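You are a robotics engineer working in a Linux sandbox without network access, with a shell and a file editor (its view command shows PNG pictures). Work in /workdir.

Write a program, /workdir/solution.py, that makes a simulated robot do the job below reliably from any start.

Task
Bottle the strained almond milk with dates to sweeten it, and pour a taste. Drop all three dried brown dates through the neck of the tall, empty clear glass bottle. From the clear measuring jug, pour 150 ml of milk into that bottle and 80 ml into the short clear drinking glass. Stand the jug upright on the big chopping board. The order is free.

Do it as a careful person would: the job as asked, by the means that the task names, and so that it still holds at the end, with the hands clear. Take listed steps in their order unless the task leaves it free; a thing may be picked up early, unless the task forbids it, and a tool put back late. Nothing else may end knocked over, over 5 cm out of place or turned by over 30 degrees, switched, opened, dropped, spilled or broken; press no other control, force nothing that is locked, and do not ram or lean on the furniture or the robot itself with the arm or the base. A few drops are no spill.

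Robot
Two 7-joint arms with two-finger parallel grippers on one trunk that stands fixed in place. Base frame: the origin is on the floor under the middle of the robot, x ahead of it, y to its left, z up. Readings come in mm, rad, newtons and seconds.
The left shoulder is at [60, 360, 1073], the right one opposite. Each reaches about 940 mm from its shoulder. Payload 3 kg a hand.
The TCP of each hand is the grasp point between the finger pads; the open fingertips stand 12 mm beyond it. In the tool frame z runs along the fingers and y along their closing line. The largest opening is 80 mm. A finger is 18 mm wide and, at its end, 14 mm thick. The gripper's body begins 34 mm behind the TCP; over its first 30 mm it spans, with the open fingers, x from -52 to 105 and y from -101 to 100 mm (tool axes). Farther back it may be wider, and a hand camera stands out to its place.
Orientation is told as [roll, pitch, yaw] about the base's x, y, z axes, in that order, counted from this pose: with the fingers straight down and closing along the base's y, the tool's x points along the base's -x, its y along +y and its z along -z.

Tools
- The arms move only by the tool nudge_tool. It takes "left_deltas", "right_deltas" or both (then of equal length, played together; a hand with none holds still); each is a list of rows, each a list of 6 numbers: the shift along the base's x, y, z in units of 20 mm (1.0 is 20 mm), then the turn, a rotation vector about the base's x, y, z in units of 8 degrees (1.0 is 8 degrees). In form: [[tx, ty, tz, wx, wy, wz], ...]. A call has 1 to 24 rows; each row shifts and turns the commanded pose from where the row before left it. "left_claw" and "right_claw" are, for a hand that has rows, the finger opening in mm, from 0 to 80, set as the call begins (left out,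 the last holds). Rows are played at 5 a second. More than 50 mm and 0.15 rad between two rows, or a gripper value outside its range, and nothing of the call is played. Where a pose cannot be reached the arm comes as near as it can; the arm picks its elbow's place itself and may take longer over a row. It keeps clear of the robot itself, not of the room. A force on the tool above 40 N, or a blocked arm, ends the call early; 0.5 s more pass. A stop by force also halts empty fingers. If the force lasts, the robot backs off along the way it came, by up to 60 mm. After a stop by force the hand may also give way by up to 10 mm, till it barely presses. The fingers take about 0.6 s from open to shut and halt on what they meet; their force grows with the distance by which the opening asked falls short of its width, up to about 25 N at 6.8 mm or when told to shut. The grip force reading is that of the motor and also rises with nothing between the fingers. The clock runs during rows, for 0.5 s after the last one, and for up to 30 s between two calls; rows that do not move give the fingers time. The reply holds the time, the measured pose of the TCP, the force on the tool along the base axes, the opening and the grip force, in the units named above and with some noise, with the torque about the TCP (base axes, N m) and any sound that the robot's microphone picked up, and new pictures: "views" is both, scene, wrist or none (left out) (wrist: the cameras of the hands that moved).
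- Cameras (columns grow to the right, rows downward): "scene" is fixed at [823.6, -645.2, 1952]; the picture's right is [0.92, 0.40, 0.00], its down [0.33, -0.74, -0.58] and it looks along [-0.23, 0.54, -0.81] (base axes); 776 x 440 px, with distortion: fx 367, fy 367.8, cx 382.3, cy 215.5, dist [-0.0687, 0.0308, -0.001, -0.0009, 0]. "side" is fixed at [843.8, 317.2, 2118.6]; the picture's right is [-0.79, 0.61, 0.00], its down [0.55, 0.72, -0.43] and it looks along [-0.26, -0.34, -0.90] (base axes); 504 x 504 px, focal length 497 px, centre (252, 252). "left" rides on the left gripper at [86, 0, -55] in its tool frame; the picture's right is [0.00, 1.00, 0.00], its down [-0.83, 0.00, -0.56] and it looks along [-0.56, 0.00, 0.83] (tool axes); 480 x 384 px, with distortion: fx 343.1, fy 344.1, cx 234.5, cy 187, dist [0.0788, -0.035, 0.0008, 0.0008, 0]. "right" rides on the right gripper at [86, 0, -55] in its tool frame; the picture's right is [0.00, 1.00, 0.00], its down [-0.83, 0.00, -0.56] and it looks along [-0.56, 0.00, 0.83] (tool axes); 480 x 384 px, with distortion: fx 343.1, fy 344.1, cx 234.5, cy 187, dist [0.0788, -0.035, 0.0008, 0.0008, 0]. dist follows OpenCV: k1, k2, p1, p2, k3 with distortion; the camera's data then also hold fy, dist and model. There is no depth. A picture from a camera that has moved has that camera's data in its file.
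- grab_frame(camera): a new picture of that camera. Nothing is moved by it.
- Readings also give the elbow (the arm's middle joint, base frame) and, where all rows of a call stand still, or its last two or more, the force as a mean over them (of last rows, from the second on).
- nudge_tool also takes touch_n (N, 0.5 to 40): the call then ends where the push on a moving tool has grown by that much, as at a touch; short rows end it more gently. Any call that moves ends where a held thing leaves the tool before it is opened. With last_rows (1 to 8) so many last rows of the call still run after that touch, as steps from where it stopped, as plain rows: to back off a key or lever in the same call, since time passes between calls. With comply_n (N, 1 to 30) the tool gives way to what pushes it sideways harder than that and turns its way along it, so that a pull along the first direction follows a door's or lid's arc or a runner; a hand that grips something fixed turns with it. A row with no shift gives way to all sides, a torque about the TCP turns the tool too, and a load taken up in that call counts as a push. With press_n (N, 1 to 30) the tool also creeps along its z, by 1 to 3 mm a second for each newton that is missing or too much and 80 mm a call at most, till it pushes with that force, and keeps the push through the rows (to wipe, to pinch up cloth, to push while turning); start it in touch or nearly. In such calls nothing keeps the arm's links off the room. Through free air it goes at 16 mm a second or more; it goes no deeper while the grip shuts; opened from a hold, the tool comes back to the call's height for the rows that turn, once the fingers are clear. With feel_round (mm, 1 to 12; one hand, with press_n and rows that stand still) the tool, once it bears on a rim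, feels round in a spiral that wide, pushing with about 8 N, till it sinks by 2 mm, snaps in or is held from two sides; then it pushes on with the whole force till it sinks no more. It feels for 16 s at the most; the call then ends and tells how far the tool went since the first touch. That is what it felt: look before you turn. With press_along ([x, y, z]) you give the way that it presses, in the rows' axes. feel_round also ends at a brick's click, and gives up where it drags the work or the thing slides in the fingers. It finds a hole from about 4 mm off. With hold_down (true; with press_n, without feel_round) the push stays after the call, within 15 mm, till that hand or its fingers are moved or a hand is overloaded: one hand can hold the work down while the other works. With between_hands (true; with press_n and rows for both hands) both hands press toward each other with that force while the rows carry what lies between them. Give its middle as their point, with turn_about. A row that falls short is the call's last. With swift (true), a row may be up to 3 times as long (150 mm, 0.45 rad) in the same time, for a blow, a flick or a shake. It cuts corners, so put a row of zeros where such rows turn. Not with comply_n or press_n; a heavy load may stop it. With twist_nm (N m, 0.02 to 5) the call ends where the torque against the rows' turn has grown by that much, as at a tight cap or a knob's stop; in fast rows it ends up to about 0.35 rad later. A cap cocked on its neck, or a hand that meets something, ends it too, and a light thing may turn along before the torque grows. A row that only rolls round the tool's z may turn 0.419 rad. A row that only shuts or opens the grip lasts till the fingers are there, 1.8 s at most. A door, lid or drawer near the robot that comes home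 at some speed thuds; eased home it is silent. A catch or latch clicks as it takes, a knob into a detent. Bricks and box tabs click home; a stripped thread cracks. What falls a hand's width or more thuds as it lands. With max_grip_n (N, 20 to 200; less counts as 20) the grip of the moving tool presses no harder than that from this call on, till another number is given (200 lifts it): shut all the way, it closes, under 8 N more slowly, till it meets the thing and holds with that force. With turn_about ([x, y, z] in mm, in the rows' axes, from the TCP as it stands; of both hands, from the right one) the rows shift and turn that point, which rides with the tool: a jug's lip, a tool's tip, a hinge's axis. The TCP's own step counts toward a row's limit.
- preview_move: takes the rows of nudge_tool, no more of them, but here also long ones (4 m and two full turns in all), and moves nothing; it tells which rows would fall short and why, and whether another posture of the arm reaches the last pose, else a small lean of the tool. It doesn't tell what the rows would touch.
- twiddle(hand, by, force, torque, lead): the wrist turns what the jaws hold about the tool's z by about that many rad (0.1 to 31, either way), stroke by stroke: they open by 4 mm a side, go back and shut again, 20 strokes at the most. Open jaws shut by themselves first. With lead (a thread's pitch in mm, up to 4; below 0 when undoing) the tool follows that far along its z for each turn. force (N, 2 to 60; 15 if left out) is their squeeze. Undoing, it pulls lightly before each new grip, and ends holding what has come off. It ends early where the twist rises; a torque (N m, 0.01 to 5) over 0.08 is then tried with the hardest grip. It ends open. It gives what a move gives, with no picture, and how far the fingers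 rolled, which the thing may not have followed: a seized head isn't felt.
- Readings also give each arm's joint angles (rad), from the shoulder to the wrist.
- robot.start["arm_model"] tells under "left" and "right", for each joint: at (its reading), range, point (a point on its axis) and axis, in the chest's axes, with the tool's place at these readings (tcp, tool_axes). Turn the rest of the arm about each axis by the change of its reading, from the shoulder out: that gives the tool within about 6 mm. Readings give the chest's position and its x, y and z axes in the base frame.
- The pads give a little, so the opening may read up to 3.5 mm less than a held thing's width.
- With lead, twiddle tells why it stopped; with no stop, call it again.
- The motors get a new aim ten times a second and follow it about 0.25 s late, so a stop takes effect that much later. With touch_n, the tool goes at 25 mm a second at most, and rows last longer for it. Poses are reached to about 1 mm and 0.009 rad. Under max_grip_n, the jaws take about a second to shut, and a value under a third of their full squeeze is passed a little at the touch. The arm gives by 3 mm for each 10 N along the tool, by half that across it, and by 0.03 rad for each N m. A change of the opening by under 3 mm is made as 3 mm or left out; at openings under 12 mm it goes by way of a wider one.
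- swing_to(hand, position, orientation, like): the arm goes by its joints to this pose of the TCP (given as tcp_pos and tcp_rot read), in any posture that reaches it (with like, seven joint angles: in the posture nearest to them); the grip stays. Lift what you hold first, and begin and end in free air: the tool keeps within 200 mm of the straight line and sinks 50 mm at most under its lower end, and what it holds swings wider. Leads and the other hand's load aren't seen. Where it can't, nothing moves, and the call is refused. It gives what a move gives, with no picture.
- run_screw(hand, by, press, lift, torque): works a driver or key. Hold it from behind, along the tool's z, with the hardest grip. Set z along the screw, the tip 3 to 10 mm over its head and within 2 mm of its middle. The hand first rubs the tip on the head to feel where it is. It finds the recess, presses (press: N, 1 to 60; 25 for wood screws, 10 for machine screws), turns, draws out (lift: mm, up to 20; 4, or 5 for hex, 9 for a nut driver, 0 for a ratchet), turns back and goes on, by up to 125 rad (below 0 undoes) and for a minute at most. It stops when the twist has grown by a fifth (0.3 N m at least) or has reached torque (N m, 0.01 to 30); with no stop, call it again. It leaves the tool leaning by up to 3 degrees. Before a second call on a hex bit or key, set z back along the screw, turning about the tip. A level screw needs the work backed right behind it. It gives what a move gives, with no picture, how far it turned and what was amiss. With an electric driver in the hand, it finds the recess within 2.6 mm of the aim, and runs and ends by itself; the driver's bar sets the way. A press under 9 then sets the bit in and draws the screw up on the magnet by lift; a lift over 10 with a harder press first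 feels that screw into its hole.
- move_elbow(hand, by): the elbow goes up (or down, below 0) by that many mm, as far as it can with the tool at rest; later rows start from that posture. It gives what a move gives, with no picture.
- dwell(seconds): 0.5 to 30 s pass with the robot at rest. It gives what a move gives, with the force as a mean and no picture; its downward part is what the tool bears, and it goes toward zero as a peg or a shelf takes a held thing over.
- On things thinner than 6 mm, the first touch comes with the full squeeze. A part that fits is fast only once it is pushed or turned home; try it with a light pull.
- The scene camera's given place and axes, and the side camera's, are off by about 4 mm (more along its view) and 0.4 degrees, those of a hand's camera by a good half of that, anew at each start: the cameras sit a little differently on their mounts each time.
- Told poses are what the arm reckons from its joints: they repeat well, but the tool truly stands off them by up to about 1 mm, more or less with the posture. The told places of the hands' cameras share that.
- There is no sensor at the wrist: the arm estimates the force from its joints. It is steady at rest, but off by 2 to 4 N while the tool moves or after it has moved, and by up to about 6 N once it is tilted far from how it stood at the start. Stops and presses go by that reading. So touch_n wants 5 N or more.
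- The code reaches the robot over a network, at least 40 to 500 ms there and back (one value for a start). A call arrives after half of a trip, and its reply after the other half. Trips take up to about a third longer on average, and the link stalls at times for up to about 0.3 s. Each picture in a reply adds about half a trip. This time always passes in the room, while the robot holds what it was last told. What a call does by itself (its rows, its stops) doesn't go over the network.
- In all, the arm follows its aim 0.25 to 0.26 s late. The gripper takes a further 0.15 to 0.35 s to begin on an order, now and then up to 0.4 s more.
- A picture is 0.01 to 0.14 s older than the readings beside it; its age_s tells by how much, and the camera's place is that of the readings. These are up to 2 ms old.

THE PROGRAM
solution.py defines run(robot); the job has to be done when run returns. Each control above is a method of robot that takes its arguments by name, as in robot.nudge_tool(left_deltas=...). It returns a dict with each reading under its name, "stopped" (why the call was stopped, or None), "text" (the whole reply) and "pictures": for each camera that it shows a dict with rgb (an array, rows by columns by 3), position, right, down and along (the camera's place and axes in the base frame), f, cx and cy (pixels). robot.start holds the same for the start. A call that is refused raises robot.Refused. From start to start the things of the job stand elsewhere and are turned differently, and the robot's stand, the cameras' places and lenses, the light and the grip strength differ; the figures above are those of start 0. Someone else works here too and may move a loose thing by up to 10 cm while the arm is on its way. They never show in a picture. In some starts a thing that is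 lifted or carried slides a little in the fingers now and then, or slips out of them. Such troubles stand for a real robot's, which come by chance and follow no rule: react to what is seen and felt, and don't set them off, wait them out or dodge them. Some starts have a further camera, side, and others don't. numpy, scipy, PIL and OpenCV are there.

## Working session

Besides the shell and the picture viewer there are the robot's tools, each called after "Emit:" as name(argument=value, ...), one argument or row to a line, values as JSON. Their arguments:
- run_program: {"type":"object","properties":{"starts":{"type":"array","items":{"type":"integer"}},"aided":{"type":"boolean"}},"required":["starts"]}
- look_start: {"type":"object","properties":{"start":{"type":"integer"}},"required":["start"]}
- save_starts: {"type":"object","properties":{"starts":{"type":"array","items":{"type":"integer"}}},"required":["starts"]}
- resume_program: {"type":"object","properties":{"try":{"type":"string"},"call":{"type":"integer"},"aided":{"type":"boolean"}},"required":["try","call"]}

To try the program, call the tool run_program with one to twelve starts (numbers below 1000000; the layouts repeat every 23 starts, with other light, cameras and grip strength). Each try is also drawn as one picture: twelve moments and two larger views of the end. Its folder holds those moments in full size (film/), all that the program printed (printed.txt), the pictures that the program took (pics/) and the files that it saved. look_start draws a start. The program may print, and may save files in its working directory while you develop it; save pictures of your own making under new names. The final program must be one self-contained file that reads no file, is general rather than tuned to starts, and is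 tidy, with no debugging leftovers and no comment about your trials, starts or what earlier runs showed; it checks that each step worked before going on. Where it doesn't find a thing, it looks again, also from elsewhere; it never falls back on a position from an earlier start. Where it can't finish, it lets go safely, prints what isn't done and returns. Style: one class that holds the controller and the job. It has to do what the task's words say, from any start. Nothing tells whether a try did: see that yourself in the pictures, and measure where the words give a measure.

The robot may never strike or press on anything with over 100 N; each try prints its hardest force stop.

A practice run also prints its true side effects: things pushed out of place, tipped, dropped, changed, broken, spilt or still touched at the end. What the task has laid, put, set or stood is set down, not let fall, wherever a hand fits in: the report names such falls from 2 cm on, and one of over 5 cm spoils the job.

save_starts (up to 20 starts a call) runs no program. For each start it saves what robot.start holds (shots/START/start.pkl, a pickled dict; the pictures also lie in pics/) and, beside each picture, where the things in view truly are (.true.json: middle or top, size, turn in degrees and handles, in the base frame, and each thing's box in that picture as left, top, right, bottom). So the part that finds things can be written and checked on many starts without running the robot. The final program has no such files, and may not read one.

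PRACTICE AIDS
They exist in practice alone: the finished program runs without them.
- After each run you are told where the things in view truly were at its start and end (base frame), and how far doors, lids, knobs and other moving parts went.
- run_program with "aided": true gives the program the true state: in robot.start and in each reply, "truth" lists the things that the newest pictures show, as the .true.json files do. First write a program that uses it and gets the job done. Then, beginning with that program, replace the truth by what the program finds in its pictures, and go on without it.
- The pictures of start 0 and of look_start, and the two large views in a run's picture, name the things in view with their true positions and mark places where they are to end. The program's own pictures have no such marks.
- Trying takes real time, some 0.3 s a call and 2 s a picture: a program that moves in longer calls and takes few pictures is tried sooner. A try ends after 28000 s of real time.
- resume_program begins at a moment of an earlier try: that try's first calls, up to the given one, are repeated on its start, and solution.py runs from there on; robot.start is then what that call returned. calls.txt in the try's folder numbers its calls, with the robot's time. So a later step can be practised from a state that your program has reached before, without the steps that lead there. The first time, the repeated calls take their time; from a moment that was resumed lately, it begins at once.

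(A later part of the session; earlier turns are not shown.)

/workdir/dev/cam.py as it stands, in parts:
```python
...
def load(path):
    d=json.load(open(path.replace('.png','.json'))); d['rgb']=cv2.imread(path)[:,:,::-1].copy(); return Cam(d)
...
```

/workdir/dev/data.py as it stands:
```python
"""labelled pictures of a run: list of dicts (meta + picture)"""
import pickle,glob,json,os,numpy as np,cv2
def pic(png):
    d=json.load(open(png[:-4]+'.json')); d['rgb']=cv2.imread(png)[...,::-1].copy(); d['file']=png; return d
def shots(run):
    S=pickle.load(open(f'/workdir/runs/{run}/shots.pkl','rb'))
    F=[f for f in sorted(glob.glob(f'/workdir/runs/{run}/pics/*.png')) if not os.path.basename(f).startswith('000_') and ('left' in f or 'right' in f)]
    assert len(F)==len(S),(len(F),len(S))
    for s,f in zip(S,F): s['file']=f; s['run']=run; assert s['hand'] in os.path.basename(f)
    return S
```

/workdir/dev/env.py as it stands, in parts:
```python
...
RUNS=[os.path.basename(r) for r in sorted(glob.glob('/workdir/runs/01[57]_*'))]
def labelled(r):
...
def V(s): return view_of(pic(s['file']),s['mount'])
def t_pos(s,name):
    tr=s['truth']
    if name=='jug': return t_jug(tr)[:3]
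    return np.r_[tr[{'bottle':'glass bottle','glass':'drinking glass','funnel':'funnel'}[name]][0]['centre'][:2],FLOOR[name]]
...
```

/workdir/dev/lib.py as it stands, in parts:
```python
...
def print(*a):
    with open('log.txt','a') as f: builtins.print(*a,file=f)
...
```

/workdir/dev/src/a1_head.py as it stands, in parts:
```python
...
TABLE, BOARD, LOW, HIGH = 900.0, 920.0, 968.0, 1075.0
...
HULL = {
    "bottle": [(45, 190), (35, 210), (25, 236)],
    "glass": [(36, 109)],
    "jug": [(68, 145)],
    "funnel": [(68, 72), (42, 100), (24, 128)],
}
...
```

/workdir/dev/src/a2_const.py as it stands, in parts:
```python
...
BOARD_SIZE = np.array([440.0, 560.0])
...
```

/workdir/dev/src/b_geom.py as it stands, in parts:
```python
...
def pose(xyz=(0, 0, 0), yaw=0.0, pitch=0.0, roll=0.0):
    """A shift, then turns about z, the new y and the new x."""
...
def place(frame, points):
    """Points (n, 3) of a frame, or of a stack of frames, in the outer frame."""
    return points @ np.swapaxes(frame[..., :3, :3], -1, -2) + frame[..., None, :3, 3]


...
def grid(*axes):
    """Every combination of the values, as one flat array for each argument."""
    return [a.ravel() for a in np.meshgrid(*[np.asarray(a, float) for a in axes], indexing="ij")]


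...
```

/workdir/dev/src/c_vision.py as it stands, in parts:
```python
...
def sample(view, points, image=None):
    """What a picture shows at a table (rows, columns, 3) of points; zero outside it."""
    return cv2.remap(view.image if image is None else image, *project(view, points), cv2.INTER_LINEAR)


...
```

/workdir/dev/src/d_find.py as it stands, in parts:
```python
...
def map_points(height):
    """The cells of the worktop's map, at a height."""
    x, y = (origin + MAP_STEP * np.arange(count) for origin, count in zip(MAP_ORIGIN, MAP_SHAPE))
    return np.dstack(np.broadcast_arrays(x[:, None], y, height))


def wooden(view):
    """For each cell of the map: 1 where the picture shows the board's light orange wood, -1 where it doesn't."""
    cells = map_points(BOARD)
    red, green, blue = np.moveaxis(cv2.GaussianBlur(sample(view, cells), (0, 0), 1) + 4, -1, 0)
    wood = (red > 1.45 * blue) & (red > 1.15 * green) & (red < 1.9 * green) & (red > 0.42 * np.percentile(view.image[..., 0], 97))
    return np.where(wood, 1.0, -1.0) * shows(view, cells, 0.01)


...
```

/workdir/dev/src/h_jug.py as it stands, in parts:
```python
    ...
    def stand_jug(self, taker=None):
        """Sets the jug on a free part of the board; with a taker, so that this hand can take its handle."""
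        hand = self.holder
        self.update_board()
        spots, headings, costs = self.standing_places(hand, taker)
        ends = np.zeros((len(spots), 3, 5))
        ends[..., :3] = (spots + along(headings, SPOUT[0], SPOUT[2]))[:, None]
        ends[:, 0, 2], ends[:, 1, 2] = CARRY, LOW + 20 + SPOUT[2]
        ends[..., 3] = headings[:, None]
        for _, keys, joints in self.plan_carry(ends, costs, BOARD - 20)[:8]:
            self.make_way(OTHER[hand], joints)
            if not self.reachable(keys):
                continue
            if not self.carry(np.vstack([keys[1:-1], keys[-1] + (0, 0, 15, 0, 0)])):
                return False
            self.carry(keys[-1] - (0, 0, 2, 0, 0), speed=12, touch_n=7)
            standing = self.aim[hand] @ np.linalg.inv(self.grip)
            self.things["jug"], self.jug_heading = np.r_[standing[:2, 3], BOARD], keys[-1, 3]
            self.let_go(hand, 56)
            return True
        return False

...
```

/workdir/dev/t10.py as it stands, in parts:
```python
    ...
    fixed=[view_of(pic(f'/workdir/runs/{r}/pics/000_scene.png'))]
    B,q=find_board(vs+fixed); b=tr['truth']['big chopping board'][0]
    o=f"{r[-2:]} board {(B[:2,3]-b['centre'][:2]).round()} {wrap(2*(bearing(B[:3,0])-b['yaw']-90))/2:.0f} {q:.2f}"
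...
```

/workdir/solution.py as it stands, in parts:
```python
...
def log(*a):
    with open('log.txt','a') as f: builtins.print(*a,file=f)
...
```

View /workdir/dev/v.png

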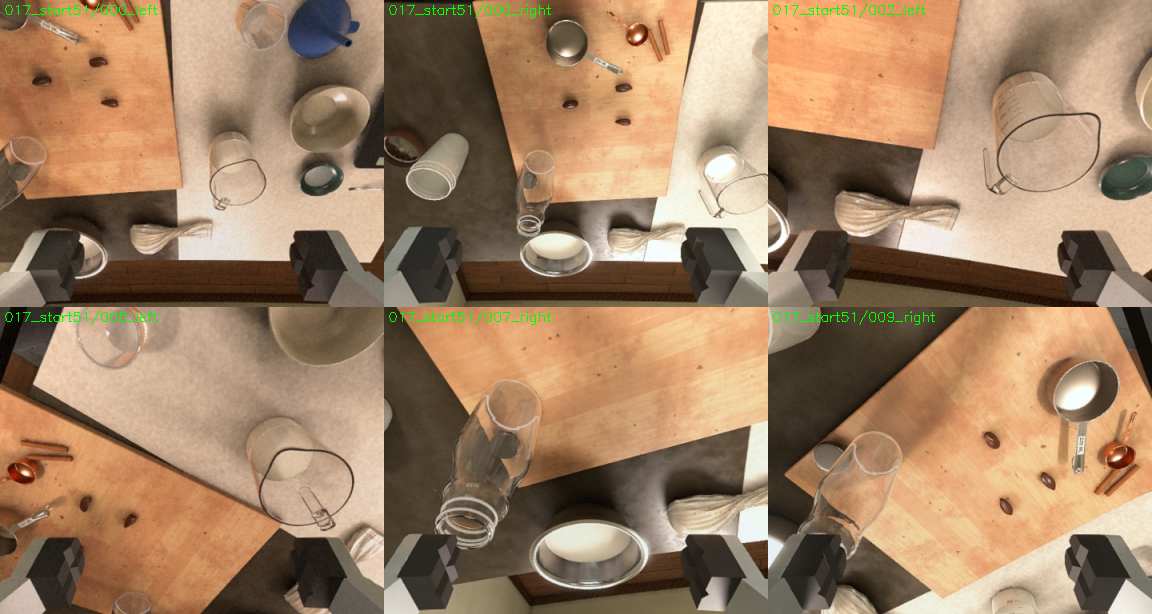

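```bash
cd /workdir/runs; grep -H MOVED */log.txt | cut -c1-170; cat 017_start51/log.txt | cut -c1-150 | head -70; cat 017_start51/printed.txt | head -30; ls 017_start51
```

```text
015_start25/log.txt:MOVED jug 443.89413152237097
015_start27/log.txt:MOVED jug 491.3154001912677
015_start28/log.txt:MOVED jug 387.3828987196364
015_start32/log.txt:MOVED jug 414.39166808045474
015_start40/log.txt:MOVED jug 36.205140747401565
015_start40/log.txt:MOVED jug 466.6406209153352
015_start42/log.txt:MOVED jug 415.98677863605235
017_start53/log.txt:MOVED jug 8.688253360426364
   fingers right 15 17.5 10.4 {'max_grip_n': 20}
[16 t=22.3] pick_date [] -> right 31.6s
   dates [[680.0, -222.0, 935.0], [461.0, -28.0, 927.0], [502.0, -152.0, 928.0]]
[25 t=33.2] drop_date ['right'] -> True 43.3s
   fingers right 15 16.5 7.0 {'max_grip_n': 20}
[33 t=45.9] pick_date [] -> right 38.8s
   dates [[674.0, -219.0, 938.0], [664.0, -256.0, 938.0], [502.0, -152.0, 928.0]]
[42 t=56.4] drop_date ['right'] -> True 41.6s
   fingers right 15 17.5 10.9 {'max_grip_n': 20}
[51 t=70.7] pick_date [] -> right 23.8s
   dates [[674.0, -218.0, 938.0], [667.0, -248.0, 937.0], [687.0, -254.0, 938.0]]
[61 t=84.0] drop_date ['right'] -> True 33.3s
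   jug [685.13 260.09 900.  ] 159.0 0
   fingers left 0 21.8 35.2 {'max_grip_n': 200}
[67 t=94.4] grasp_jug ['left'] -> True 12.5s
[69 t=98.2] lift_jug [] -> True 8.5s
[69 t=98.2] take_jug [] -> True 28.7s
[73 t=105.1] bring_jug ['bottle'] -> None 16.7s
[76 t=111.3] retire ['right'] -> None 8.0s
[81 t=122.8] bring_jug ['glass'] -> -30 47.2s
   q [-0.73 -1.08  0.55  2.4   0.04  2.04 -1.03] [ 1.03 -0.4   0.02  2.55  0.24  0.43 -0.37] true (array([ 260.72,  344.5 , 1064.  ]), -30.0, 40) beli
   q [-0.94 -0.79  1.04  2.29  0.01  2.06 -0.84] true (array([300.72, 322.5 , 998.  ]), -30.0, 64) believed [ 373.34  280.   1023.    -30.     63.75]
   jug [552.81   8.77 920.  ] -46.0 0
[106 t=164.4] stand_jug ['right'] -> True 55.2s
[107 t=167.0] retire ['left'] -> None 4.5s
   jug [552.81   8.77 920.  ] -46.0 0
   fingers right 0 21.8 35.2 {'max_grip_n': 200}
[113 t=177.1] grasp_jug ['right'] -> True 15.8s
[115 t=180.4] lift_jug [] -> True 8.1s
[115 t=180.4] take_jug [] -> True 34.6s
[120 t=188.9] retire ['left'] -> None 11.0s
[124 t=196.2] bring_jug ['bottle'] -> -90 48.3s
   q [ 0.84  0.41 -0.76  1.18  0.72  1.58  1.74] [ 0.82 -0.14  0.02  2.19 -0.35  0.43  0.49] true (array([ 679., -100., 1114.]), -90.0, 41) believed [
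   q [ 0.59  0.24 -0.71  1.47  1.21  1.63  1.44] true (array([ 679.3, -161. , 1165. ]), -89.0, 76) believed [ 679.   -233.   1170.    -90.     75.75]
[145 t=226.5] retire ['left'] -> None 7.0s
   jug [593.5   -6.72 920.  ] -60.0 0
[152 t=240.1] stand_jug [] -> True 59.8s
[152 t=240.1] retire ['left'] -> None 0.0s
[154 t=244.1] retire ['right'] -> None 9.2s
calls.txt
film
film.png
log.txt
pics
printed.txt
shots.pkl
solution.py
```

```bash
cd /workdir/dev; cat > t16.py <<'E'
from env import *
for r in RUNS:
    S=labelled(r); prev={}; out=[]
    for s in S:
        for n,L in s['truth'].items():
            if n=='measuring jug' and s['holder']: prev.pop(n,None); continue
            P=np.array([t['centre'] for t in L])
            if n in prev and len(P)==len(prev[n]):
                for p in P:
                    d=np.linalg.norm(prev[n]-p,axis=1).min()
                    if d>6 and not(n=='dried date' and (p[2]>932 or np.hypot(*(p[:2]-t_pos(s,'bottle')[:2]))<45)) and not (n=='measuring jug' and p[2]>985): out.append(f"{n} {d:.0f} t={s['t']} {s['tag'][:25]}")
            prev[n]=P
    print(r,out)
E
timeout 200 python3 t16.py; sed -n 1,12p ../runs/017_start51/calls.txt | cut -c1-200
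```

```text
015_start25 []
015_start27 []
015_start28 []
015_start29 []
015_start30 []
015_start32 ['drinking glass 26 t=137.1 let_go/stand_jug/g']
015_start35 ['measuring jug 54 t=115.2 let_go/turn_jug/g']
015_start37 ['measuring jug 29 t=152.4 let_go/turn_jug/g']
015_start38 ['measuring jug 66 t=143.7 let_go/turn_jug/g']
015_start40 ['measuring jug 93 t=110.1 let_go/turn_jug/g', 'measuring jug 36 t=132.5 let_go/lift_jug/g']
015_start42 []
015_start43 []
017_start23 []
017_start26 []
017_start31 []
017_start33 []
017_start34 []
017_start36 []
017_start39 []
017_start41 []
017_start44 []
017_start47 []
017_start51 []
017_start53 []
1 2.2 s swing_to
2 2.3 s grab_frame
3 5.8 s swing_to
4 5.8 s grab_frame
5 7.6 s swing_to
6 7.6 s grab_frame
7 10.3 s swing_to
8 10.4 s grab_frame
9 10.5 s grab_frame
10 12.2 s swing_to
11 12.2 s grab_frame
12 14.0 s nudge_tool
```

```bash
cd /workdir/dev; ls ../runs/017_start51/pics | head; cat > t17.py <<'E'
from env import *
for r in RUNS:
    n=int(r.split('start')[1])%23; th={}
    for f in glob.glob(f'/workdir/shots/{n}/pics/*.true.json'):
        for t in json.load(open(f))['things']: th.setdefault(t['name'],{})[tuple(t['centre'])]=t
    S=labelled(r); out=[]
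    for s in S[:6]:
        for name,L in s['truth'].items():
            if name not in th: continue
            P=np.array(list(th[name]))
            for t in L:
                d=np.linalg.norm(P-t['centre'],axis=1).min()
                if d>4: out.append(f"{name} {d:.0f} t={s['t']}")
    print(r,out[:3],len(out))
E
timeout 200 python3 t17.py
```

```text
000_left.json
000_left.png
000_right.json
000_right.png
000_scene.json
000_scene.png
000_side.json
000_side.png
002_left.json
002_left.png
015_start25 [] 0
015_start27 [] 0
015_start28 [] 0
015_start29 [] 0
015_start30 [] 0
015_start32 [] 0
015_start35 [] 0
015_start37 [] 0
015_start38 [] 0
015_start40 [] 0
015_start42 [] 0
015_start43 [] 0
017_start23 [] 0
017_start26 [] 0
017_start31 [] 0
017_start33 [] 0
017_start34 [] 0
017_start36 [] 0
017_start39 [] 0
017_start41 [] 0
017_start44 [] 0
017_start47 [] 0
017_start51 [] 0
017_start53 [] 0
```

```bash
cd /workdir/dev; cat > t18.py <<'E'
from env import *
def darkened(before, after, foot):
    x,y=grid(*[np.arange(-38,39,2.)]*2); m=np.hypot(x,y)<38
    P=foot+np.c_[x,y,0*x+18].reshape(39,39,3)
    b,a=(np.log(cv2.GaussianBlur(sample(v,P)[...,0],(0,0),1)+10) for v in (before,after))
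    d=(b-a).ravel()[m]; d-=np.median(d)
    return [4*(d>t).sum() for t in (0.2,0.3,0.4)]
pos=[];neg=[]
for r in RUNS:
    S=labelled(r); D=[s for s in S if 'drop_date' in s['tag']]
    for i in range(0,len(D)-2,3):
        v=[V(s) for s in D[i:i+3]]; f=t_pos(D[i],'bottle')
        neg.append(darkened(v[0],v[1],f)); pos.append(darkened(v[1],v[2],f)+[int(r[-2:]),i//3])
pos=np.array(pos);neg=np.array(neg)
print(pos[np.argsort(pos[:,1])][:10]); print(neg[np.argsort(-neg[:,1])][:6], len(pos))
E
timeout 300 python3 t18.py
cat > t19.py <<'E'
from env import *
from t10 import first_views
ims=[]
for r in RUNS[12:]:
    S=labelled(r); U=[s for s in S if 'update_board' in s['tag']]
    if not U: continue
    s=U[0]; v=V(s); b=s['truth']['big chopping board'][0]; B=pose(b['centre'],b['yaw'])
    cells=map_points(BOARD); L=place(np.linalg.inv(B),cells); rect=(abs(L[...,:2])<BOARD_SIZE/2).all(-1)
    w=(wooden(v)>0).astype(np.uint8); w=ndimage.median_filter(w,7)
    free=rect&(w>0)
    for n in('bottle','glass'): free&=np.linalg.norm(cells[...,:2]-t_pos(s,n)[:2],axis=-1)>HULL[n][0][0]
    clear=ndimage.distance_transform_edt(free)*2
    im=sample(v,cells)[...,::-1].copy(); im[~free]*=0.45; im[clear>72,1]+=50
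    im=np.clip(im,0,255).astype(np.uint8)[0:420,70:400]; cv2.putText(im,f'{r[-2:]} {clear.max():.0f}',(4,14),0,.5,(0,255,0),1); ims.append(cv2.resize(im,None,fx=.7,fy=.7,interpolation=cv2.INTER_AREA))
cv2.imwrite('v.png',np.vstack([np.hstack(ims[:6]),np.hstack(ims[6:12])]))
E
timeout 200 python3 t19.py
```

```text
[[692 144   0  38   0]
 [308 200  36  38   2]
 [716 220  16  27   2]
 [520 236  92  47   1]
 [576 256  32  28   1]
 [596 304  12  41   2]
 [416 316 224  38   1]
 [656 372 180  29   2]
 [584 380 124  30   0]
 [732 404  40  31   0]]
[[368 272 168]
 [364 272 168]
 [340 216   0]
 [412 184   0]
 [300 184  40]
 [236 152  52]] 68
```

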